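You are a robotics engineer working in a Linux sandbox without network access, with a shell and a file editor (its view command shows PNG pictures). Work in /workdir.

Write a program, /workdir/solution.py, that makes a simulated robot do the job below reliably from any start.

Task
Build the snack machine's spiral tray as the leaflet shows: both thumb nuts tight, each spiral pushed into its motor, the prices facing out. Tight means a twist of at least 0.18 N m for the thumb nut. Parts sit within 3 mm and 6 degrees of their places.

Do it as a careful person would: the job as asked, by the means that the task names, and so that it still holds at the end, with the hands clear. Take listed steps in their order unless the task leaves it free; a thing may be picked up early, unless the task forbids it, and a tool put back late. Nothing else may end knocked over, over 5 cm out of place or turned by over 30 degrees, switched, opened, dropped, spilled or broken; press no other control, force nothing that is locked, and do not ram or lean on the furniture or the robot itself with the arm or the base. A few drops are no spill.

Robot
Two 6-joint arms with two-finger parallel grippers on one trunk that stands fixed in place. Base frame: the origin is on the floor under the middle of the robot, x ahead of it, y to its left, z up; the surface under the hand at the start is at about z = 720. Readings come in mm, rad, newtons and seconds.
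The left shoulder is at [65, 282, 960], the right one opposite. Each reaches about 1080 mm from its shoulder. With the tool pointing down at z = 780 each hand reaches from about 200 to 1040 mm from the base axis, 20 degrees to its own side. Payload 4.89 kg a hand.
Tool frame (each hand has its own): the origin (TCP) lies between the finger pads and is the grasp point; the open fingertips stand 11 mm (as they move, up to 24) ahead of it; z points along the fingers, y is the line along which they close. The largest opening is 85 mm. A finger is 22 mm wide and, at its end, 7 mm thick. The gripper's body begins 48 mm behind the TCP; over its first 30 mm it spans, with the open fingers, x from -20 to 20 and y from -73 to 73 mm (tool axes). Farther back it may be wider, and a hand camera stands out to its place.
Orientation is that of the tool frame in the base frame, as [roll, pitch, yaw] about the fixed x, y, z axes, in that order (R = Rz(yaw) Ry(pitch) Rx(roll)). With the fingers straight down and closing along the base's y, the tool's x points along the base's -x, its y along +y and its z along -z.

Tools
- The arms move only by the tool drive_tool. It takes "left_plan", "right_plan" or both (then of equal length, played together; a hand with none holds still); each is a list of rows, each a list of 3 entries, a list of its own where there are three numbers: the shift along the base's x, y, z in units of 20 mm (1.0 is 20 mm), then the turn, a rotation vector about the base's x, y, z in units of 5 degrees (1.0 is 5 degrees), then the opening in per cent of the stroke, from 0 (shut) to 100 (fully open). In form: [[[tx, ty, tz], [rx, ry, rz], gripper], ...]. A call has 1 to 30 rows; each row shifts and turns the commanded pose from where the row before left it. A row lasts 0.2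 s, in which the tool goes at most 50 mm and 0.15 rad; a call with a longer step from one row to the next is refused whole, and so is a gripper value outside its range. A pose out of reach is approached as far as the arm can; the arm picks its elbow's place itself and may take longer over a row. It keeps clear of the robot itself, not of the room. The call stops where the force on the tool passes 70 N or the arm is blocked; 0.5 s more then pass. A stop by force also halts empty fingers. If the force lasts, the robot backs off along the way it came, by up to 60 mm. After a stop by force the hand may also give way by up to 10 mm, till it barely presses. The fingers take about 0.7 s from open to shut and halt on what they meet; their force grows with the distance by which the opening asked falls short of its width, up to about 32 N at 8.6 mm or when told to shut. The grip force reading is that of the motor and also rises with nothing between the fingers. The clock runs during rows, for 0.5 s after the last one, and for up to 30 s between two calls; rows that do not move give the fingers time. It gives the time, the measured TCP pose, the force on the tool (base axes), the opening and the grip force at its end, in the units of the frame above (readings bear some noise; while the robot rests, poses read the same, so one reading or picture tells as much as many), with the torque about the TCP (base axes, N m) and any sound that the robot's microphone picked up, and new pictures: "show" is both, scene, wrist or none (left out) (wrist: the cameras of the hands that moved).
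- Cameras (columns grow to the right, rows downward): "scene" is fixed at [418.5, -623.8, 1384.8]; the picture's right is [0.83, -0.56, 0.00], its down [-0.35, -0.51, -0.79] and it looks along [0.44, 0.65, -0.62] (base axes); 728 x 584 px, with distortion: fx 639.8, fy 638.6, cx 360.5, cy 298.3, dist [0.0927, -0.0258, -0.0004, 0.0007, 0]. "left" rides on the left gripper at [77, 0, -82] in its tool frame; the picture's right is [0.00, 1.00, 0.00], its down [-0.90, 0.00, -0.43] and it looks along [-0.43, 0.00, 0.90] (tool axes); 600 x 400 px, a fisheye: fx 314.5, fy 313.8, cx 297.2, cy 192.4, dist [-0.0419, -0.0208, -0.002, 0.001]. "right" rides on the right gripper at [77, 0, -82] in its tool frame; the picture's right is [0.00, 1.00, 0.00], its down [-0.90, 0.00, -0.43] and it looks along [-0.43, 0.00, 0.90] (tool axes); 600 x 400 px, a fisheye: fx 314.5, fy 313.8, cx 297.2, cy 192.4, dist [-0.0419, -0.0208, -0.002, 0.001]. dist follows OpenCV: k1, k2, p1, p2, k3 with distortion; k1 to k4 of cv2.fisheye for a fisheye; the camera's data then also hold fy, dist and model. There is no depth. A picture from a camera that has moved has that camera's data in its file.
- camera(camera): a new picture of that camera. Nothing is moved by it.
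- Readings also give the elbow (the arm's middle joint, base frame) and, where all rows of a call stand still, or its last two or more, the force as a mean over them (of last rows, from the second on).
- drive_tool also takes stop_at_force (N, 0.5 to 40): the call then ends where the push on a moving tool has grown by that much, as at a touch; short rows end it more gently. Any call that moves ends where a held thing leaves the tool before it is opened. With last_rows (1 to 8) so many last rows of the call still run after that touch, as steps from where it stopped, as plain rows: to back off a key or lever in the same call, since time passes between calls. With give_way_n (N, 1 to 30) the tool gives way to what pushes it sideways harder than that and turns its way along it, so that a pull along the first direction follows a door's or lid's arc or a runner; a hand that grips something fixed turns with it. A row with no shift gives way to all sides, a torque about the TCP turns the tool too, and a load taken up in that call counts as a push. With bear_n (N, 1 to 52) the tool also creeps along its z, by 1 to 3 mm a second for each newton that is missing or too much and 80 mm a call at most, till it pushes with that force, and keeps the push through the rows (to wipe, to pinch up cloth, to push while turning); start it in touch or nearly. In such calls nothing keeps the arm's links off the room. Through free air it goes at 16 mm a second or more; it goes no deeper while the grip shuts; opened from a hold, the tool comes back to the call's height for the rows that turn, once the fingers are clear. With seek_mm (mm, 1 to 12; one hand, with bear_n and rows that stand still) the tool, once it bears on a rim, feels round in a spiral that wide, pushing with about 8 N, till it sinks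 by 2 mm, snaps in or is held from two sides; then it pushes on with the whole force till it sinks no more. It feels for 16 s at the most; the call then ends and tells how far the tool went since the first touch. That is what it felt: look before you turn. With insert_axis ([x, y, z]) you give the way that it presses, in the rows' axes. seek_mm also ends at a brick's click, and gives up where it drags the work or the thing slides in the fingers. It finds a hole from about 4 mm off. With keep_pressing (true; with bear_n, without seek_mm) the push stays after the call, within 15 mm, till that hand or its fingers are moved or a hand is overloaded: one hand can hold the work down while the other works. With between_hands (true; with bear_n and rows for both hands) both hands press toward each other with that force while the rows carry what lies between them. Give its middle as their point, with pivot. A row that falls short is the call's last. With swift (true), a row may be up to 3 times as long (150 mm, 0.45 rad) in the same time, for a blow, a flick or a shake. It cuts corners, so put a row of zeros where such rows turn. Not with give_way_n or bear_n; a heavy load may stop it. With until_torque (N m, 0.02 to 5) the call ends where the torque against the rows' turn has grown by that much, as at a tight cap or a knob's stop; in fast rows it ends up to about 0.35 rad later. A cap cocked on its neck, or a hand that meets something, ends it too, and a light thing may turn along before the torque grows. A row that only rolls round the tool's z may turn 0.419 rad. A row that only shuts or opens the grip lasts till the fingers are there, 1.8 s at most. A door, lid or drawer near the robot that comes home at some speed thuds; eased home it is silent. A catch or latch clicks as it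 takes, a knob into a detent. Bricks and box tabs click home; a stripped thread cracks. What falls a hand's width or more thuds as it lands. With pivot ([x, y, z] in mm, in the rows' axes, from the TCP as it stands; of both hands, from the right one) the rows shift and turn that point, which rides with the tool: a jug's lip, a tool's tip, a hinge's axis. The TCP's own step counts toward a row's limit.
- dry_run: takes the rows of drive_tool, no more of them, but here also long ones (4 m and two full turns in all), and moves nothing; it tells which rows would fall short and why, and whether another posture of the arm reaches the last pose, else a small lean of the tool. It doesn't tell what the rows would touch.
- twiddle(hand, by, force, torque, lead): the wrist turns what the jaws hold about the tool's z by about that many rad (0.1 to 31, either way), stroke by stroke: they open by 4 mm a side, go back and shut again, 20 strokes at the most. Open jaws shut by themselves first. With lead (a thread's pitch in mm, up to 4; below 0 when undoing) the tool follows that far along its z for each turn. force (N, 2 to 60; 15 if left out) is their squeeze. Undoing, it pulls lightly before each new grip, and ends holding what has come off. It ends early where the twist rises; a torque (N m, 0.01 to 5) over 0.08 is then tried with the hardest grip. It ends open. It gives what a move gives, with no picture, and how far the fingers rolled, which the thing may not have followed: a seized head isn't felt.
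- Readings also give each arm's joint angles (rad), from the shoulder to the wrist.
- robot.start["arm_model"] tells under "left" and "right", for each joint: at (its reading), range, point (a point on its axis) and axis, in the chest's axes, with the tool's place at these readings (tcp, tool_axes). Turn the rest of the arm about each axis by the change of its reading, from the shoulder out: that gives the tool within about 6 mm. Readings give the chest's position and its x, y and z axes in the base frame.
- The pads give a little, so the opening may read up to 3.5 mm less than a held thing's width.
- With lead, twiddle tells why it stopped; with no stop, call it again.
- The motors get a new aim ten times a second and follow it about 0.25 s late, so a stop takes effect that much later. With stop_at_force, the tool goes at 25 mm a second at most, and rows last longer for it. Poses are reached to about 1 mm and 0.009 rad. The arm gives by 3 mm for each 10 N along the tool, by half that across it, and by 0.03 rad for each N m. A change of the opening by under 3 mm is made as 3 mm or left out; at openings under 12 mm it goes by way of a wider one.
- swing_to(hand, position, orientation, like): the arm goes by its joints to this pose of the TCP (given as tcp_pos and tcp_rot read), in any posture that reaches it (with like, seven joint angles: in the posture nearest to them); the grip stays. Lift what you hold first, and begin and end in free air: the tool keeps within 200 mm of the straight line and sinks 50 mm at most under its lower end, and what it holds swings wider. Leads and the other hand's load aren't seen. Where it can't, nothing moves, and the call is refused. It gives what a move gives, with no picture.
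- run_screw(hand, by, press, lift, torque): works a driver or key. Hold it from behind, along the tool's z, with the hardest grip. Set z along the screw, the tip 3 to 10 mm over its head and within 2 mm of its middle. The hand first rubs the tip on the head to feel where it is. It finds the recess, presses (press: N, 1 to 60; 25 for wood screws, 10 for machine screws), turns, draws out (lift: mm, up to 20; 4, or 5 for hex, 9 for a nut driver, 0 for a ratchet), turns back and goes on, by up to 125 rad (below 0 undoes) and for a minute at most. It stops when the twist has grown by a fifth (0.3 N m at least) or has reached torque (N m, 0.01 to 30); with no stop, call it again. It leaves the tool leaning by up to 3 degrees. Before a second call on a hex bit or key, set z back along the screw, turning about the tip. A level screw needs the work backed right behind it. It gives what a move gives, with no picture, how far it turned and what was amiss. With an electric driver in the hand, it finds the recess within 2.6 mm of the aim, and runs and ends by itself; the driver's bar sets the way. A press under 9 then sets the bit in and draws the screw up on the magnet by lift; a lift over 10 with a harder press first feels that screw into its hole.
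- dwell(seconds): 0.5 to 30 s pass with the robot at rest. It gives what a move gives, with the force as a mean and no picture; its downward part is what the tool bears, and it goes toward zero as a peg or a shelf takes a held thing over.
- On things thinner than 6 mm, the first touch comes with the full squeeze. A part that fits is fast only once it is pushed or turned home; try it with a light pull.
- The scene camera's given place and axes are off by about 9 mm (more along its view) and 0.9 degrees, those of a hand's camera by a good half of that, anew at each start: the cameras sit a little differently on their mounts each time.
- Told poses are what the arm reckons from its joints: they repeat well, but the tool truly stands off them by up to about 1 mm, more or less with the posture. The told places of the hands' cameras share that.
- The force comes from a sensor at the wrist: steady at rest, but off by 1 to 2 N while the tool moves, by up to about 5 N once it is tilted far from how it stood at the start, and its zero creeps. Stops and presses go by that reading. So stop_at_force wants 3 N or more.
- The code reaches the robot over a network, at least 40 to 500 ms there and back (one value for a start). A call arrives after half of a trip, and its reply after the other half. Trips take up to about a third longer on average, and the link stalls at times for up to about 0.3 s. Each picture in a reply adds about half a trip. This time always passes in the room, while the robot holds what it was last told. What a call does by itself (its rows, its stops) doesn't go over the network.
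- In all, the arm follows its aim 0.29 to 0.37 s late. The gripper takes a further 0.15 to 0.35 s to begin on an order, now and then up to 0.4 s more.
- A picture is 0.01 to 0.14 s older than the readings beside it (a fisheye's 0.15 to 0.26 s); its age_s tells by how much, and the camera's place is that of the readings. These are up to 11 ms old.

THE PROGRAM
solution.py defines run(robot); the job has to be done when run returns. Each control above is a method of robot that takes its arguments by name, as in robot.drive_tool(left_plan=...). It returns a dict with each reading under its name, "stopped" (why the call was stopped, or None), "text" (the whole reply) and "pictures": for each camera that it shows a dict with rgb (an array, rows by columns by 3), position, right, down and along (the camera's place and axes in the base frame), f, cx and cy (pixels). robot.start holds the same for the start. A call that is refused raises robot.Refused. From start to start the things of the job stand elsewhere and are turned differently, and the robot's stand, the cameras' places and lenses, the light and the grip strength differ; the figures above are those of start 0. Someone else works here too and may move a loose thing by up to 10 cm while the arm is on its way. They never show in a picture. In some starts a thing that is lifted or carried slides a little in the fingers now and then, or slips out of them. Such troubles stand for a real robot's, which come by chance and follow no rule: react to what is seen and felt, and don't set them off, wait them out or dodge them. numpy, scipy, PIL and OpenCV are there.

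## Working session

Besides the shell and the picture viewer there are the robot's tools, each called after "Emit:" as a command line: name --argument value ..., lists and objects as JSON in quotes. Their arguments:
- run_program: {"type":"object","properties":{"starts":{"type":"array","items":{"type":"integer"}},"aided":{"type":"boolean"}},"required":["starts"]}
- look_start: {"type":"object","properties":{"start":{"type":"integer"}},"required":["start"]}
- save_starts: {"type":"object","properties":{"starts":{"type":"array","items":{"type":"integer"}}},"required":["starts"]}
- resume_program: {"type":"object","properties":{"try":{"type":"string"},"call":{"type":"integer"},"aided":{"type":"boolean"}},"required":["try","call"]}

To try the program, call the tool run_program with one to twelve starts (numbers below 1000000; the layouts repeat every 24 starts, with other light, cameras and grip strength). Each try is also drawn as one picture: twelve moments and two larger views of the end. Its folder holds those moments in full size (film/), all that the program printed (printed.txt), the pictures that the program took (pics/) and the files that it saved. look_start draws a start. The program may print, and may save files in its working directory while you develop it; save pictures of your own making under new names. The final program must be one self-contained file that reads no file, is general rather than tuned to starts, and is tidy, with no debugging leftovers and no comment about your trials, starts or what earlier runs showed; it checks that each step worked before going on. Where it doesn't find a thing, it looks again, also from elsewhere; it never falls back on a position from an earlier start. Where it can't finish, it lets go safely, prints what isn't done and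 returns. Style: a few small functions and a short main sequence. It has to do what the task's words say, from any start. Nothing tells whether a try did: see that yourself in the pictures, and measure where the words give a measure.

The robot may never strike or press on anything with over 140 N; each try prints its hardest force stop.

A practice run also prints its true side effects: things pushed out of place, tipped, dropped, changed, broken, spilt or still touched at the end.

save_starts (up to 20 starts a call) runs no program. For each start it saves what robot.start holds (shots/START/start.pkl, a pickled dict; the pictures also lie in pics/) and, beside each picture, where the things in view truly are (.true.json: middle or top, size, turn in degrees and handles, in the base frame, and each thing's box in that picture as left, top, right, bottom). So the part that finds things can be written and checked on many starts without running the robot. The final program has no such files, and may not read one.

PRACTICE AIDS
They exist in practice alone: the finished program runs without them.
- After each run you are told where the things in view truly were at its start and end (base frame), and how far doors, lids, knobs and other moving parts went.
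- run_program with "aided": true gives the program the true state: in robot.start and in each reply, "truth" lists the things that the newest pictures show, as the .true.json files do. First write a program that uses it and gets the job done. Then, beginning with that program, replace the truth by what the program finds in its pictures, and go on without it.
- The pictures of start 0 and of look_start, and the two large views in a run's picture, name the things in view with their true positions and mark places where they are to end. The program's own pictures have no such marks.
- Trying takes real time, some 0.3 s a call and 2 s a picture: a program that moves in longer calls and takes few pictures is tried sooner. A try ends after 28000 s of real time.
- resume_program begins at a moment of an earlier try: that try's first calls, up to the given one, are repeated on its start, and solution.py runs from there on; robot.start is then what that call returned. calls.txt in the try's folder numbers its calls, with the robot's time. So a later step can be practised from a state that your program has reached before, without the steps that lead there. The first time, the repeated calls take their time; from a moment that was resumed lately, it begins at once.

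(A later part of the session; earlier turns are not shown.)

```bash
cd /workdir && cat dev/p3_arms.py
```

```text
# ---------------------------------------------------------------- the arms

DOWN, CAMERA = pose(pitch=180), np.array([77, 0, -82])
OPEN, SPARE = 85.0, 9.0    # the widest opening; how much wider than a thing the jaws open


class Trouble(Exception):
    """A step did not work."""


class Arm:
    def __init__(self, robot, side):
        self.robot, self.side, self.sign = robot, side, 1 if side == 'left' else -1
        self.base = np.array([60, 420 * self.sign, 960])
        self.park = pose((450, 500 * self.sign, 1000)) @ DOWN
        self.mount, self.opening = UPRIGHT, OPEN
        self.read(robot.start)

    def read(self, reply):
        self.tool = pose(reply[self.side + '_tcp_pos'], *np.degrees(reply[self.side + '_tcp_rot'])[::-1])
        self.gap = reply[self.side + '_finger_gap']
        return reply['stopped']

    def posture(self, tool):
        """For a tool pose: how far the arm stretches, the hand's roll, and the wrist's joints."""
        centre = tool[:3, 3] - 242 * tool[:3, 2] - self.base
        heading = np.arctan2(centre[1], centre[0]) + self.sign * np.arcsin(134 / max(134, norm(centre[:2])))
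        across = np.array([-np.sin(heading), np.cos(heading), 0])
        link = unit(np.cross(tool[:3, 2], across))
        joints = centre - np.array([0 * link, 100 * link, 100 * link + 134 * self.sign * -across])
        return norm(joints[2]), np.arctan2(-link @ tool[:3, 1], -link @ tool[:3, 0]), joints + self.base

    def reaches(self, tool):
        stretch, roll, _ = self.posture(tool)
        return stretch < 808 and abs(roll) < 2.9

    def path(self, start, goal, count):
        """Poses on the straight way, turning the way round that the wrist can follow."""
        rolls = np.linspace(self.posture(start)[1], self.posture(goal)[1], count + 1)
        for share, roll in zip(np.linspace(0, 1, count + 1), rolls):
            frame = start + share * (goal - start)
            z = unit(frame[:3, 2])
            y = unit(np.cross(z, X))
            frame[:3, :3] = np.column_stack([np.cross(y, z), y, z])
            yield frame @ pose(yaw=np.degrees(self.posture(frame)[1] - roll))

    def steps(self, start, goal, stride):
        turn = max(norm(offset(*pair)[3:]) for pair in pairwise(self.path(start, goal, 8)))
        count = np.ceil(max(8 * turn / 0.12, norm(offset(start, goal)[:3]) / stride) - 0.001)
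        return [offset(*pair) for pair in pairwise(self.path(start, goal, int(count)))]

    def drive(self, steps, **options):
        """Plays the steps as rows. Returns why the arm was stopped, if it was."""
        rows = [[list(s[:3] / 20), list(np.degrees(s[3:]) / 5), self.opening / OPEN * 100] for s in steps]
        for first in range(0, len(rows), 30):
            reply = self.robot.drive_tool(**{self.side + '_plan': rows[first:first + 30]}, **options)
            if self.read(reply):
                return reply['stopped']
        return None

    def move(self, *way, stride=40):
        """Goes through free air by these poses and comes to rest."""
        steps = [step for pair in pairwise((self.tool, *way)) for step in self.steps(*pair, stride)]
        stopped = self.drive(steps + [np.zeros(6)] * 2)
        if stopped or norm(offset(self.tool, way[-1])[:3]) > 12:
            raise Trouble(f'the {self.side} arm did not arrive ({stopped})')

    def settle(self, goal):
        """Goes to the pose and takes out what the arm misses it by."""
        self.move(goal, stride=15)
        for _ in range(4):
            miss = offset(self.tool, goal)
            if norm(miss * [1, 1, 0.3, 30, 30, 60]) < 0.35:
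                break
            self.drive([0.6 * miss, np.zeros(6)])

    def feel(self, shift, force, stride=2.0):
        """Shifts the tool until it touches something. Returns how much of the way is left."""
        start, count = self.tool, int(norm(shift) / stride) + 1
        self.drive([np.r_[shift / count, 0, 0, 0]] * count, stop_at_force=force)
        return norm(shift) - offset(start, self.tool)[:3] @ unit(shift)

    def seek(self):
        """Feels round for the hole on whose rim the held thing bears."""
        self.drive([np.zeros(6)] * 2, bear_n=8, seek_mm=3, insert_axis=[0, 0, -1])

    def jaws(self, opening):
        self.opening = opening
        self.drive([np.zeros(6)])

    def holds(self, width):
        return self.opening == 0 and abs(self.gap - width + 0.5) < min(3.5, width / 2)

    def rise(self, height):
        self.move(raised(self.tool, height), stride=20)

    def shoot(self):
        picture = self.robot.camera(camera=self.side)['pictures'][self.side]
        return Shot(picture, self.tool, self.gap, self.mount)


def clearance(arm, tool, opening, obstacles):
    """How far the hand and the wrist stay from the obstacle points, up to 20 mm."""
    back = inv(tool)
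    joints = apply(back, arm.posture(tool)[2])
    boxes = np.vstack([hand_boxes(opening), [block((100, 100, 100), joint) for joint in joints]])
    points, room = apply(back, obstacles), 20.0
    for group in (boxes[:6], boxes[6:11], boxes[11:]):
        near = ((points > group.min((0, 1)) - room) & (points < group.max((0, 1)) + room)).all(1)
        room = min(room, distance(points[near], group))
    return room


# ---------------------------------------------------------------- the table and what is on it

PARTS = {BAR: 1, DIVIDER: 3, **{tag: 1 for tag in TAGS.values()}, MOTOR: 4, NUT: 2, SPIRAL: 4}
SURVEY = {'left': [(640, 200), (780, 170), (640, 400), (720, 560), (880, 400), (900, 560)],
          'right': [(640, -60), (640, -300), (760, -180), (880, -90), (900, -330)]}
SIGHT_LINES = [np.array([-x, y, 1]) for x, y in ((0.18, 0), (0.53, 0), (0.27, 0.53), (0.27, -0.53))]
TRACKING = (8, 8, 0.4, 0.001, 0.001, 0.05)


class Bench:
    """The two arms and what they have seen of the things on the table."""

    def __init__(self, robot):
        self.arms = [Arm(robot, side) for side in SURVEY]
        self.active = self.tray = self.leaflet = self.handled = None
        self.loose, self.fitted, self.refuted, self.racks = [], [], [], np.zeros((0, 3))

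    def things(self, without=None):
        return [t for t in [self.tray, self.leaflet] + self.fitted + self.loose if t not in (None, without)]

    def obstacles(self, without=None):
        """Points on everything but the table top and the tray's floor, and under the fitted bar."""
        points = [apply(t.pose, t.kind.skin[t.kind.skin[:, 2] > FLOOR] if t is self.tray else t.kind.skin)
                  for t in self.things(without)]
        points += [apply(raised(t.pose, -drop), BAR.skin) for t in self.fitted if t.kind is BAR for drop in (16, 32)]
        return np.vstack(points + [self.racks])

    def way_out(self, arm, tool):
        """Poses that lead up over the things and back from the leaflet."""
        top = raised(tool, max(0, TABLE + (130 if arm.opening else 175) - tool[2, 3]))
        while arm.posture(top)[0] > 808:
            top[:2, 3] += 5 * unit(arm.base[:2] - top[:2, 3])
        if self.leaflet is None:
            return [top]
        beyond = max(0, apply(inv(self.leaflet.pose), top[:3, 3])[0] + 90)
        return [top, pose(-beyond * self.leaflet.pose[:3, 0]) @ top]

    def fly(self, arm, goal):
        arm.move(*self.way_out(arm, arm.tool), *self.way_out(arm, goal)[::-1], goal)

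    def bring(self, arm, goal):
        """Takes one arm to a pose in free air, with the other one out of its way."""
        if self.active is not arm:
            idle = self.arms[arm is self.arms[0]]
            self.fly(idle, idle.park)
            self.active = arm
        self.fly(arm, goal)

    def shoot_from(self, arm, tool):
        arm.opening = OPEN
        self.bring(arm, tool)
        return arm.shoot()

    def viewpoints(self, arm, target, heights):
        """Yields tool poses with the target in clear view, each with the way from it to the camera."""
        outward = np.degrees(np.arctan2(*(target - arm.base)[1::-1]))
        leaflet = apply(self.leaflet.pose, LEAFLET.skin) if self.leaflet else np.zeros((0, 3))
        for yaw, lean, sight, height in product(range(0, 360, 45), (0, 30), SIGHT_LINES, heights):
            tool = pose(height * Z, outward, -lean) @ pose(yaw=yaw) @ DOWN
            eye, ray = apply(tool, CAMERA), tool[:3, :3] @ sight
            back = ray / ray[2] * (TABLE + eye[2] - target[2])
            tool[:3, 3] += target + back - eye
            if arm.reaches(tool) and clearance(arm, tool, OPEN, leaflet) > 15:
                yield tool, back

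    def look_at(self, thing, sides):
        """Close shots of a thing, from as near to these directions as one of the arms gets."""
        target, others = thing.pose[:3, 3] + 0.6 * thing.kind.half_height(thing.pose) * Z, self.things(thing)

        def hidden(back):
            return any(shaded(*np.split(apply(inv(t.pose), [target + back, target]), 2), t.kind.boxes)[0]
                       for t in others)

        def choice(arm):
            views = [(tool, back, norm(back) / 100 + 0.15 * abs(arm.posture(tool)[1]) + 4 * (1 + tool[2, 2])
                      + 2 * hidden(back)) for tool, back in self.viewpoints(arm, target, (135, 200))]
            picks = [min(((cost - 8 * unit(back) @ unit(side), tool) for tool, back, cost in views),
                         key=lambda v: v[0], default=(np.inf, None)) for side in sides]
            return sum(cost for cost, _ in picks) + 0.5 * (arm is not self.active), arm, picks

        cost, arm, picks = min(map(choice, self.arms), key=lambda c: c[0])
        return [self.shoot_from(arm, tool) for _, tool in picks if cost < np.inf]

    def load(self):
        return self.fitted + [thing for thing in self.loose if lies_on(self.tray, thing)]

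    def shift_tray(self, frame):
        """Notes a new pose of the tray; what lies on it goes along."""
        for thing in self.load():
            thing.pose = frame @ inv(self.tray.pose) @ thing.pose
        self.tray.pose = frame

    def follow_tray(self, shots, held=()):
        """Measures the tray anew in shots that show it, or the motors and the bar fitted to it."""
        whole = copy(TRAY)
        whole.edges = np.vstack([TRAY.edges] + [moved(t.kind.edges, inv(self.tray.pose) @ t.pose)
                                                for t in self.fitted if t.kind in (MOTOR, BAR)])
        for search in (False, True):
            guess = find_tray(shots) if search else self.tray
            if guess is None:
                break
            level = Thing(whole, pose((*guess.pose[:2, 3], TABLE), np.degrees(np.arctan2(*guess.pose[1::-1, 0]))))
            others = [Thing(t.kind, level.pose @ inv(self.tray.pose) @ t.pose) for t in self.load()]
            fits = [fit(shots, level, TRACKING, [level, *others, *held], slack) for slack in (3, 9)]
            tray, share = fits[int(fits[1][1] > fits[0][1] + 0.05)]
            if share > 0.45:
                return self.shift_tray(tray.pose)
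        raise Trouble('the tray is not where it was')

    def calibrate(self, arm, shots):
        """Finds the tray if need be, and how the arm's camera truly sits."""
        self.tray = self.tray or find_tray(shots)
        if self.tray is None:
            raise Trouble('the tray is not in view')
        views = list(self.viewpoints(arm, self.tray.pose[:3, 3], (180,)))
        for roll in (-1.5, 0, 1.5, 2.7):
            tool = min(views, key=lambda v: abs(arm.posture(v[0])[1] - roll) + norm(v[1]) / 50 + 6 * v[0][2, 2])[0]
            shots = shots + [self.shoot_from(arm, tool)]
        points = apply(self.tray.pose, TRAY.edges[:, :3])
        mount, frame, residual = calibrate([s for s in shots if s.sees(points).mean() > 0.4], self.tray)
        if residual > 0.5:
            self.tray = None
            raise Trouble('the shots of the tray do not agree')
        arm.mount, self.tray.pose = mount, frame
        for shot in shots:
            shot.camera = shot.told @ mount
        return shots

    def survey(self, yaw=0):
        """Looks for the loose things all over the table, and closely round the one last handled."""
        shots = []
        for arm in sorted(self.arms, key=lambda arm: arm is not (self.active or self.arms[0])):
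            own = []
            for spot in SURVEY[arm.side]:
                tool = pose((*spot, TABLE + 265), yaw * arm.sign) @ DOWN
                own.append(self.shoot_from(arm, self.way_out(arm, tool)[0]))
            shots += self.calibrate(arm, own) if arm.mount is UPRIGHT else own
        self.follow_tray(best_shots(shots, self.tray, self.load(), 3))
        if self.handled:
            shots += self.look_at(self.handled, [Z + 0.6 * side for side in (X, Y, -X, -Y)])
        overview, expected = Overview(shots), self.things()
        self.leaflet = (detect(overview, LEAFLET, 1, [self.tray], expected) or [self.leaflet])[0]
        self.racks, self.loose = find_racks(overview, self.tray), []
        expected = [t for t in expected if t not in self.fitted]
        for kind, count in PARTS.items():
            wanted = count - sum(t.kind is kind for t in self.fitted)
            self.loose += detect(overview, kind, wanted, self.things(), expected, self.refuted)

    def examine(self, thing):
        """Looks at both broad sides of a thing, to find how it lies and which way it faces."""
        level = [i for i in np.argsort(thing.kind.size) if abs(thing.pose[2, i]) < 0.8]
        side = unit(thing.pose[:3, level[0]] * [1, 1, 0]) + 0.3 * unit(thing.pose[:3, level[-1]] * [1, 1, 0])
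        self.handled, shots = thing, self.look_at(thing, [Z + 0.55 * side, Z - 0.55 * side])
        if lies_on(self.tray, thing):
            self.follow_tray(shots)
        seen, score = identify(shots, thing, self.things(thing))
        if score < DOUBTFUL + 0.05:
            self.refuted.append(copy(thing))
            raise Trouble(f'a {thing.kind.name} is not where it was')
        thing.pose = seen.pose
```

```bash
cd /workdir && cat dev/p1_shapes.py; cat dev/log.py
```

```text
"""Builds the snack machine's spiral tray with two arms and their hand cameras.

Lengths are in mm and poses are 4 x 4 matrices in the base frame. The tray's own frame has
its origin under the tray's middle, x toward the motors and y toward the blue lane. A part's
frame lies in its middle and has the tray's axes once the part is fitted.
"""
from copy import copy
from dataclasses import dataclass
from itertools import chain, islice, pairwise, product

import cv2
import numpy as np
from numpy.linalg import inv, norm
from scipy.optimize import least_squares
from scipy.spatial.transform import Rotation

# ---------------------------------------------------------------- geometry

TABLE = 720.0
X, Y, Z = AXES = np.eye(3)


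def pose(at=(0, 0, 0), yaw=0.0, pitch=0.0, roll=0.0):
    """A pose from a place and three angles in degrees."""
    matrix = np.eye(4)
    matrix[:3, :3] = Rotation.from_euler('xyz', [roll, pitch, yaw], degrees=True).as_matrix()
    matrix[:3, 3] = at
    return matrix


def apply(frame, points):
    return np.asarray(points) @ frame[:3, :3].T + frame[:3, 3]


def nudged(frame, step, axes=AXES):
    """The frame shifted by step[:3] and turned about its origin by step[3:] (rad)."""
    out = frame.copy()
    out[:3, 3] += axes @ step[:3]
    out[:3, :3] = Rotation.from_rotvec(axes @ step[3:]).as_matrix() @ frame[:3, :3]
    return out


def offset(start, end):
    """The step for which nudged(start, step) is end."""
    turn = Rotation.from_matrix(end[:3, :3] @ start[:3, :3].T).as_rotvec()
    return np.r_[end[:3, 3] - start[:3, 3], turn]


def raised(frame, height):
    return pose((0, 0, height)) @ frame


def unit(vectors):
    return vectors / (norm(vectors, axis=-1, keepdims=True) + 1e-9)


def box(x, y, z):
    """An axis-aligned box from its three ranges, as its low and high corner."""
    return np.sort(np.array([x, y, z], float)).T


def block(size, at=(0, 0, 0)):
    return np.array(at, float) + np.outer([-0.5, 0.5], size)


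def corners(boxes):
    return np.array([corner for b in boxes for corner in product(*b.T)])


def skin(boxes, spacing=4.0):
    """Points spread over the faces of the boxes."""
    found = []
    for low, high in boxes:
        lines = [np.linspace(a, b, int((b - a) / spacing) + 2) for a, b in zip(low, high)]
        grid = np.stack(np.meshgrid(*lines), -1).reshape(-1, 3)
        found.append(grid[((grid == low) | (grid == high)).any(1)])
    return np.vstack(found)


def distance(points, boxes):
    """How far the nearest of the points is from the boxes."""
    outside = np.maximum(boxes[:, :1] - points, points - boxes[:, 1:]).clip(0)
    return np.sqrt((outside ** 2).sum(-1).min(initial=np.inf))


def shaded(eye, points, boxes):
    """Which of the points the boxes hide from the eye."""
    rays = points - eye + 1e-6
    cuts = (boxes[:, :, None] - eye) / rays
    enter, leave = cuts.min(1).max(-1), cuts.max(1).min(-1)
    return ((enter < leave) & (leave > 0) & (enter < 1 - 2 / norm(rays, axis=1))).any(0)


# ---------------------------------------------------------------- what the things look like

def edge(points, tangents, face, side=None, sign=0, shift=0.0, fillet=0.0):
    """Edge samples: place, direction, the normals of the two faces that meet there, whether the
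    face on the left is the lighter (1) or darker (-1) side, a sideways shift and the rounding."""
    vectors = [points, unit(tangents), face, face if side is None else side]
    columns = [np.broadcast_to(v, points.shape) for v in vectors]
    return np.column_stack(columns + [np.full(len(points), v) for v in (sign, shift, fillet)])


def line(start, end, face, side=None, spacing=4.0, **details):
    start, end = np.array(start, float), np.array(end, float)
    count = max(3, int(norm(end - start) / spacing) - 1)
    share = np.arange(1, count + 1)[:, None] / (count + 1)
    return edge(start + share * (end - start), end - start, face, side, **details)


def oblong(middle, along, across, sign=0):
    """The outline of a rectangle with these sides that faces along x across."""
    ring = [middle + (a * along + b * across) / 2 for a, b in ((-1, -1), (1, -1), (1, 1), (-1, 1))]
    face = unit(np.cross(along, across))
    return np.vstack([line(ring[i - 1], ring[i], face, sign=sign) for i in range(4)])


def circle(middle, face, radius, sign=0, rim=False, count=16):
    """A circle on a face; a rim also shows from the side."""
    angle = np.linspace(0, 2 * np.pi, count, endpoint=False)[:, None]
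    out = np.cos(angle) * Y + np.sin(angle) * np.cross(face, Y)
    return edge(middle + radius * out, np.cross(face, out), face, out if rim else None, sign)


def cuboid(size, fillet, spacing=4.0):
    half = np.diag(size / 2 - 0.29 * fillet)
    return np.vstack([line(a * half[i - 1] + b * half[i - 2] - half[i],
                           a * half[i - 1] + b * half[i - 2] + half[i],
                           a * AXES[i - 1], b * AXES[i - 2], spacing, fillet=fillet)
                      for i, a, b in product(range(3), (-1, 1), (-1, 1))])


def moved(edges, frame):
    turned = edges[:, 3:12].reshape(-1, 3) @ frame[:3, :3].T
    return np.hstack([apply(frame, edges[:, :3]), turned.reshape(-1, 9), edges[:, 12:]])


def coil():
    """Both borders of the outer half of the spiral's wire."""
    x = np.arange(-70, 64, 1.3)
    angle = 2 * np.pi * x / 24.3
    out = np.column_stack([0 * x, np.cos(angle), np.sin(angle)])
    points = 23 * out + np.outer(x, X)
    return np.vstack([edge(points, np.gradient(points, axis=0), out, shift=s) for s in (-1.3, 1.3)])


def patch(middle, along, across, count=4):
    """Colour samples over a rectangle: place and normal."""
    share = np.linspace(-0.5, 0.5, count)
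    face = unit(np.cross(along, across))
    return np.array([np.r_[middle + a * along + b * across, face] for a, b in product(share, share)])


def sides(size, faces):
    """Colour samples over those faces of a cuboid that are given by their normals."""
    return np.vstack([patch(face * size / 2, 0.7 * np.roll(face, 1) * size,
                            0.7 * np.roll(abs(face), 2) * size) for face in faces])


def dots(samples):
    return samples[:, [0, 1, 2, 6, 7, 8]]


UPRIGHT, ON_BACK, ON_SIDE = pose(), pose(pitch=90), pose(roll=90)
FLIPS = UPRIGHT, pose(yaw=180), pose(roll=180), pose(pitch=180)
SLIPS = -14, -7, 7, 14


@dataclass(eq=False)
class Kind:
    name: str
    size: np.ndarray
    edges: np.ndarray
    paint: list               # (colour, samples) pairs
    rests: tuple = (UPRIGHT,)  # the ways it can lie
    looks: tuple = FLIPS      # poses that are easily mistaken for each other
    slips: tuple = ()         # shifts that hardly change its looks
    twins: tuple = (UPRIGHT,)  # turns in which it fits just as well
    boxes: np.ndarray = None  # the room it takes, if not its size
    sketch: tuple = None      # level and edges to search by, if not those of its top
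    yaws: tuple = (0, 180)    # the turns to search
    rack: float = 0.0         # height of its foot in its rack
    holder: float = 0.0       # how high a rack or slot hides it when upright
    bites: tuple = ()         # how far the fingers may reach down it, best first
    depth: float = 0.0        # how far it sinks into its seat

    def __post_init__(self):
        self.boxes = np.array([block(self.size)] if self.boxes is None else self.boxes)
        self.skin = skin(self.boxes, 3 if len(self.boxes) < 4 else 4 if self.size[1] < 400 else 14)

    def half_height(self, frame):
        return 25 if self is SPIRAL else abs(frame[2, :3]) @ self.size / 2


LANES = {'blue': 112.5, 'purple': 37.5, 'orange': -37.5, 'green': -112.5}
CLIPS, STUDS = (75, 0, -75), (75, -75)
FLOOR = 6.0


def tray_kind():
    edges, paint = [], [('slate', patch(np.array([-10, 0, FLOOR]), 100 * X, 270 * Y, 8))]
    boxes = [box((-116, 115), (-156, 156), (0, FLOOR))]

    def socket(x, y, top, length, width):
        middle = np.array([x, y, top])
        edges.append(oblong(middle, (length + 5.1) * X, (width + 5.1) * Y, 1))
        edges.append(oblong(middle, length * X, width * Y, -1))
        boxes.append(block((length + 5.1, width + 5.1, top), (x, y, top / 2)))

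    for colour, y in LANES.items():
        socket(95, y, 19, 29.2, 47.2)
        socket(-108, y, 16, 6.2, 53.2)
        label = np.array([-84.7, y, FLOOR])
        edges.append(oblong(label, 12 * X, 56 * Y))
        paint.append((colour, patch(label, 8 * X, 52 * Y)))
    for y, (closed, opened) in product(CLIPS, ((63.1, 48.6), (-87.1, -72.6))):
        boxes.append(box((closed, opened), (y - 5.1, y + 5.1), (0, 23)))
        low, high = sorted((closed, opened))
        for side, sign in ((-5.1, 1), (-2.6, -1), (2.6, 1), (5.1, -1)):
            edges.append(line((low, y + side, 23), (high, y + side, 23), Z, sign=sign))
    for y in (-154.5, 154.5):
        boxes.append(block((231, 3, 28), (-0.5, y, 14)))
        edges.append(line((-112, y - 1.5 * np.sign(y), 27.5), (112, y - 1.5 * np.sign(y), 27.5), Z, spacing=8))
    for y in STUDS:
        boxes += [block((14, 14, 62), (95, y, 31)), block((6, 6, 86), (95, y, 43))]
    edges = np.vstack(edges)
    return Kind('tray', np.array([231, 312, 0]), edges[abs(edges[:, 0]) < 112], paint, looks=(UPRIGHT,),
                boxes=boxes, sketch=(FLOOR, edges), yaws=(0, 360))


def leaflet_kind():
    up, foot = np.array([0.47, 0, 0.883]), 4.5 * Z
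    plan = foot + 46 * up - 103.5 * Y
    edges = [oblong(foot + 148 * up, 296 * up, 420 * Y)[::3], oblong(plan, 70 * up, 93 * Y, -1)]
    paint = [('pale', patch(foot + 50 * up - 10 * Y, 70 * up, 60 * Y)), ('print', patch(plan, 55 * up, 75 * Y))]
    boxes = [box((x, x + 10), (-210, 210), (0, 24 + x * up[2] / up[0])) for x in range(0, 140, 10)]
    return Kind('leaflet', np.array([250, 420, 0]), np.vstack(edges), paint, boxes=boxes,
                looks=(UPRIGHT,), slips=[pose(y * Y) for y in range(-60, 61, 10)],
                sketch=(4.5, line(foot - 210 * Y, foot + 210 * Y, Z, spacing=8)), yaws=(-30, 30))


def motor_kind():
    size, socket = np.array([28, 46, 56]), np.array([-14, 0, -2.8])
    edges = [cuboid(size, 2.2), circle(socket, -X, 11, -1), circle(socket, -X, 5.4, count=8),
             oblong(np.array([-14, 0, 19.1]), 8.5 * Z, 33 * Y, -1)]
    edges += [circle(np.array([14, y, z]), X, 4.3, -1, count=8) for y in (-14.5, 14.5) for z in (-3.2, 20.2)]
    paint = [('pale', sides(size, [Y, -Y, Z, -Z])), ('red', dots(circle(socket, -X, 8.2))),
             ('pale', dots(circle(socket + 28 * X, X, 7)))]
    return Kind('motor', size, np.vstack(edges), paint, (UPRIGHT, ON_BACK, ON_SIDE), bites=(26, 16), depth=13)


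def bar_kind():
    size = np.array([30, 270, 12])
    holes = [circle(y * Y + 5.5 * face, face, 3.7) for y in STUDS for face in (Z, -Z)]
    return Kind('bar', size, np.vstack([cuboid(size, 1.0, 7)] + holes), [('steel', sides(size, [Z, -Z]))],
                (UPRIGHT, ON_BACK), (UPRIGHT,), [pose(y * Y) for y in SLIPS], FLIPS, bites=(9.5,), depth=24)


def nut_kind():
    edges = [circle(7.5 * Z, Z, 13.8, rim=True, count=32), circle(7.5 * Z, Z, 3.2, count=10),
             circle(-2.5 * Z, -Z, 13.8, rim=True, count=32)]
    paint = [dots(circle(z * Z, np.sign(z) * Z, r)) for z, r in ((7.5, 6), (7.5, 11), (-2.5, 11))]
    return Kind('nut', np.array([28, 28, 15]), np.vstack(edges), [('black', np.vstack(paint))],
                looks=FLIPS[::2], twins=[pose(yaw=a) for a in range(0, 360, 45)], yaws=(0, 1),
                bites=(11,), depth=6)


def spiral_kind():
    hub = [circle(76 * X, X, 24, rim=True, count=40), circle(70 * X, -X, 24, rim=True, count=40)]
    paint = np.vstack([patch(76 * X, 30 * Y, 24 * Z), patch(70 * X, 24 * Z, 30 * Y), patch(73 * X, 3 * X, 40 * Y)])
    wires = np.vstack([line((x, -20, 0), (x, 20, 0), Z, spacing=8) for x in range(-70, 66, 4)])
    looks = [pose(76 * X, yaw) @ pose(-76 * X, roll=roll) for yaw in (0, -8, 8) for roll in range(0, 360, 90)]
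    kind = Kind('spiral', np.array([152, 50, 50]), np.vstack([coil()] + hub), [('dark', paint)], looks=looks,
                slips=[pose(x * X, roll=360 * x / 24.3) for x in SLIPS],
                boxes=[block((152, 50, 22)), block((152, 38, 38)), block((152, 22, 50))],
                sketch=(0, wires), yaws=(0, 360), rack=6, bites=(31, 28))
    kind.skin = np.vstack([circle(x * X, X, 25 if x < 77 else 4.5, count=40)[:, :3] for x in range(-76, 93, 4)])
    return kind


def divider_kind():
    size = np.array([144, 4, 52])
    return Kind('divider', size, cuboid(size, 0.5, 6), [('steel', sides(size, [Y, -Y, Z, -Z]))],
                (UPRIGHT, ON_SIDE), (UPRIGHT,), [pose(x * X) for x in SLIPS], FLIPS, rack=8, holder=27, bites=(14, 10), depth=17)


def tag_kind(colour):
    size, label = np.array([5, 52, 32]), np.array([-2.5, 0, 5.4])
    edges = [cuboid(size, 1.0), oblong(label, 18 * Z, 45 * Y, 1)]
    paint = [(colour, sides(size, [Y, -Y, Z, -Z])), ('label', patch(label, 12 * Z, 40 * Y)),
             (colour, patch(label + 5 * X, 40 * Y, 12 * Z))]
    return Kind(colour + ' tag', size, np.vstack(edges), paint, (UPRIGHT, ON_BACK),
                rack=8, holder=19, bites=(16, 11), depth=10)


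TRAY, LEAFLET, MOTOR, BAR = tray_kind(), leaflet_kind(), motor_kind(), bar_kind()
NUT, SPIRAL, DIVIDER = nut_kind(), spiral_kind(), divider_kind()
TAGS = {colour: tag_kind(colour) for colour in LANES}


@dataclass(eq=False)
class Thing:
    kind: Kind
    pose: np.ndarray


def fingertip(gap):
    """How far the fingertips stand ahead of the TCP."""
    return np.sqrt(57 ** 2 - (gap / 2 - 6.3) ** 2) - 33


def hand_boxes(gap):
    """The gripper with its camera, in the tool frame. The two pads come first."""
    tip, half = fingertip(gap), gap / 2
    finger = [(11, (half, half + 7), (tip - 37, tip)), (11, (half + 7, half + 13), (tip - 45, tip - 7)),
              (14, (half, half + 33), (tip - 65, tip - 42)), (19, (10, 75), (-100, tip - 65))]
    return np.array([box((-x, x), side * np.array(y), z) for x, y, z in finger for side in (1, -1)] + [
        box((-20, 20), (-30, 30), (-100, -48)), box((-56, 40), (-40, 40), (-200, -86)),
        box((40, 100), (-20, 20), (-120, -80))])



# ---- dev logging
import time as _time, pickle as _pickle, traceback as _tb
np.set_printoptions(precision=1, suppress=True, linewidth=200)
_state = dict(t=0.0, calls=-2, pics=0)
def _yaw(T): return round(float(np.degrees(np.arctan2(T[1, 0], T[0, 0]))), 1)
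def _d(o): return o * [1, 1, 1, 57.3, 57.3, 57.3]
def _s(v):
    if isinstance(v, Thing): return '%s%s y%.1f up%.2f' % (v.kind.name, v.pose[:3, 3], _yaw(v.pose), v.pose[2, 2])
    if isinstance(v, Kind): return v.name
    if isinstance(v, Hop): return 'hop %.1f %s' % (v.cost, v.arm and '%s w%d goal%s y%d' % (v.arm.side, v.width, v.goal[:3, 3], _yaw(v.goal)))
    if isinstance(v, np.ndarray) and v.shape == (4, 4): return str(v[:3, 3])
    if isinstance(v, float): return '%.2f' % v
    if isinstance(v, (tuple, list)): return '(' + ', '.join(_s(x) for x in v) + ')'
    if isinstance(v, (Bench, Shot, Overview)): return ''
    if isinstance(v, Arm): return v.side[0]
    return str(v)
def _log(*a): print('%4d c%d p%d' % (_state['t'], _state['calls'], _state['pics']), *a, flush=True)
def _wrap(owner, name, text):
    g = globals(); f = getattr(owner, name) if owner else g[name]
    def w(*a, **k):
        t0 = _time.process_time(); r = f(*a, **k); dt = _time.process_time() - t0
        s = text(r, *a, **k)
        if s is not None: _log(name, s, '[%.0fs]' % dt if dt > 3 else '')
        return r
    setattr(owner, name, w) if owner else g.__setitem__(name, w)
def _read(r, arm, reply):
    _state['t'] = reply['time_s']; arm.F = np.array(reply[arm.side + '_contact_force']); arm.M = np.array(reply[arm.side + '_moment']); _state['calls'] += 1
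    x = [l for l in reply['text'].split('\n') if not l.startswith(('left', 'right', 'chest', 'time_s', 'stopped')) and l.strip()] if _state['t'] else []
    if x or r and 'as much as was asked' not in r: return '%s %s' % ((r or '')[:90], ' | '.join(x)[:200])
def _shoot(r, arm): _state['pics'] += 1; _state['calls'] += 1; _SH.append((_state['calls'], r.camera, r.told, arm.tool, arm.gap, arm.side))
_SH = []
_wrap(Arm, 'read', _read); _wrap(Arm, 'shoot', _shoot)
_wrap(Arm, 'settle', lambda r, a, g: '%s err %s' % (g[:3, 3], _d(offset(g, a.tool))))
_wrap(Arm, 'feel', lambda r, a, s, f, *_, **k: '%s left %.1f F %s M %s gap %.1f' % (s, r, a.F, a.M * 100, a.gap))
_wrap(Arm, 'seek', lambda r, a: '%s F %s' % (a.tool[:3, 3], a.F))
_wrap(Arm, 'jaws', lambda r, a, o: 'gap %.1f F %s' % (a.gap, a.F) if o == 0 else None)
_wrap(None, 'calibrate', lambda r, s, t: '%d shots mount %s res %.2f' % (len(s), _d(offset(UPRIGHT, r[0])), r[2]))
_wrap(Bench, 'survey', lambda r, b, *a: '\n    ' + '\n    '.join(_s(t) for t in b.things() if t not in b.fitted))
_wrap(None, 'plan', lambda r, b, t, s, o, stops=None: None if stops is not None else _s(r) + (' tilt %.0f at %s' % (np.degrees(np.arccos(-(t.pose @ r.grasp)[2, 2] * .99999)), r.grasp[:3, 3]) if r.arm else ''))
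_wrap(None, 'free_shift', lambda r, b: str(r))
_ident, _fit, _judge = identify, fit, judge
import sys as _sys
def identify(*a):
    r = _ident(*a)
    if _sys._getframe(1).f_code.co_name == 'examine': _log('examine', _s(r), 'moved', _d(offset(a[1].pose, r[0].pose)))
    return r
def judge(*a, **k):
    r = _judge(*a, **k)
    if _sys._getframe(1).f_code.co_name in ('pick', 'inspect'): _log(a[1].kind.name, 'above %.2f' % r[1], _d(offset(a[1].pose, r[0].pose)))
    return r
_notes = []
def fit(*a, **k):
    r = _fit(*a, **k); f = _sys._getframe(1); n = f.f_code.co_name
    if n == '<listcomp>': n = f.f_back.f_code.co_name
    if n in ('sight', 'follow_tray'):
        o = offset(a[1].pose, r[0].pose); ax = k.get('axes', AXES)
        _notes.append('%s %.2f %s' % (a[1].kind.name[:3], r[1], _d(np.r_[o[:3] @ ax, o[3:] @ ax])))
    return r
def _flush(r, *a):
    s = '; '.join(_notes if len(_notes) < 5 else _notes[:2] + ['..%d..' % len(_notes)] + _notes[-1:]); _notes.clear(); return s
_wrap(None, 'sight', _flush)
_ft = Bench.follow_tray
def _follow(b, shots, held=()):
    try: return _ft(b, shots, held)
    finally:
        if not held: _log('tray', _flush(0), _s(b.tray))
Bench.follow_tray = _follow
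_install = install
def install(bench, kind, seat, **k):
    _log('=== install', kind.name, seat[:3, 3])
    _pickle.dump(dict(calls=_state['calls'], mounts=[a.mount for a in bench.arms], racks=bench.racks, tray=bench.tray.pose, leaflet=bench.leaflet.pose,
        loose=[(t.kind.name, t.pose) for t in bench.loose], fitted=[(t.kind.name, t.pose) for t in bench.fitted]), open('state%02d.pkl' % len(bench.fitted), 'wb'))
    return _install(bench, kind, seat, **k)
_run = run
def run(robot):
    try: _run(robot)
    finally: _pickle.dump(_SH, open('shots.pkl', 'wb'))
```

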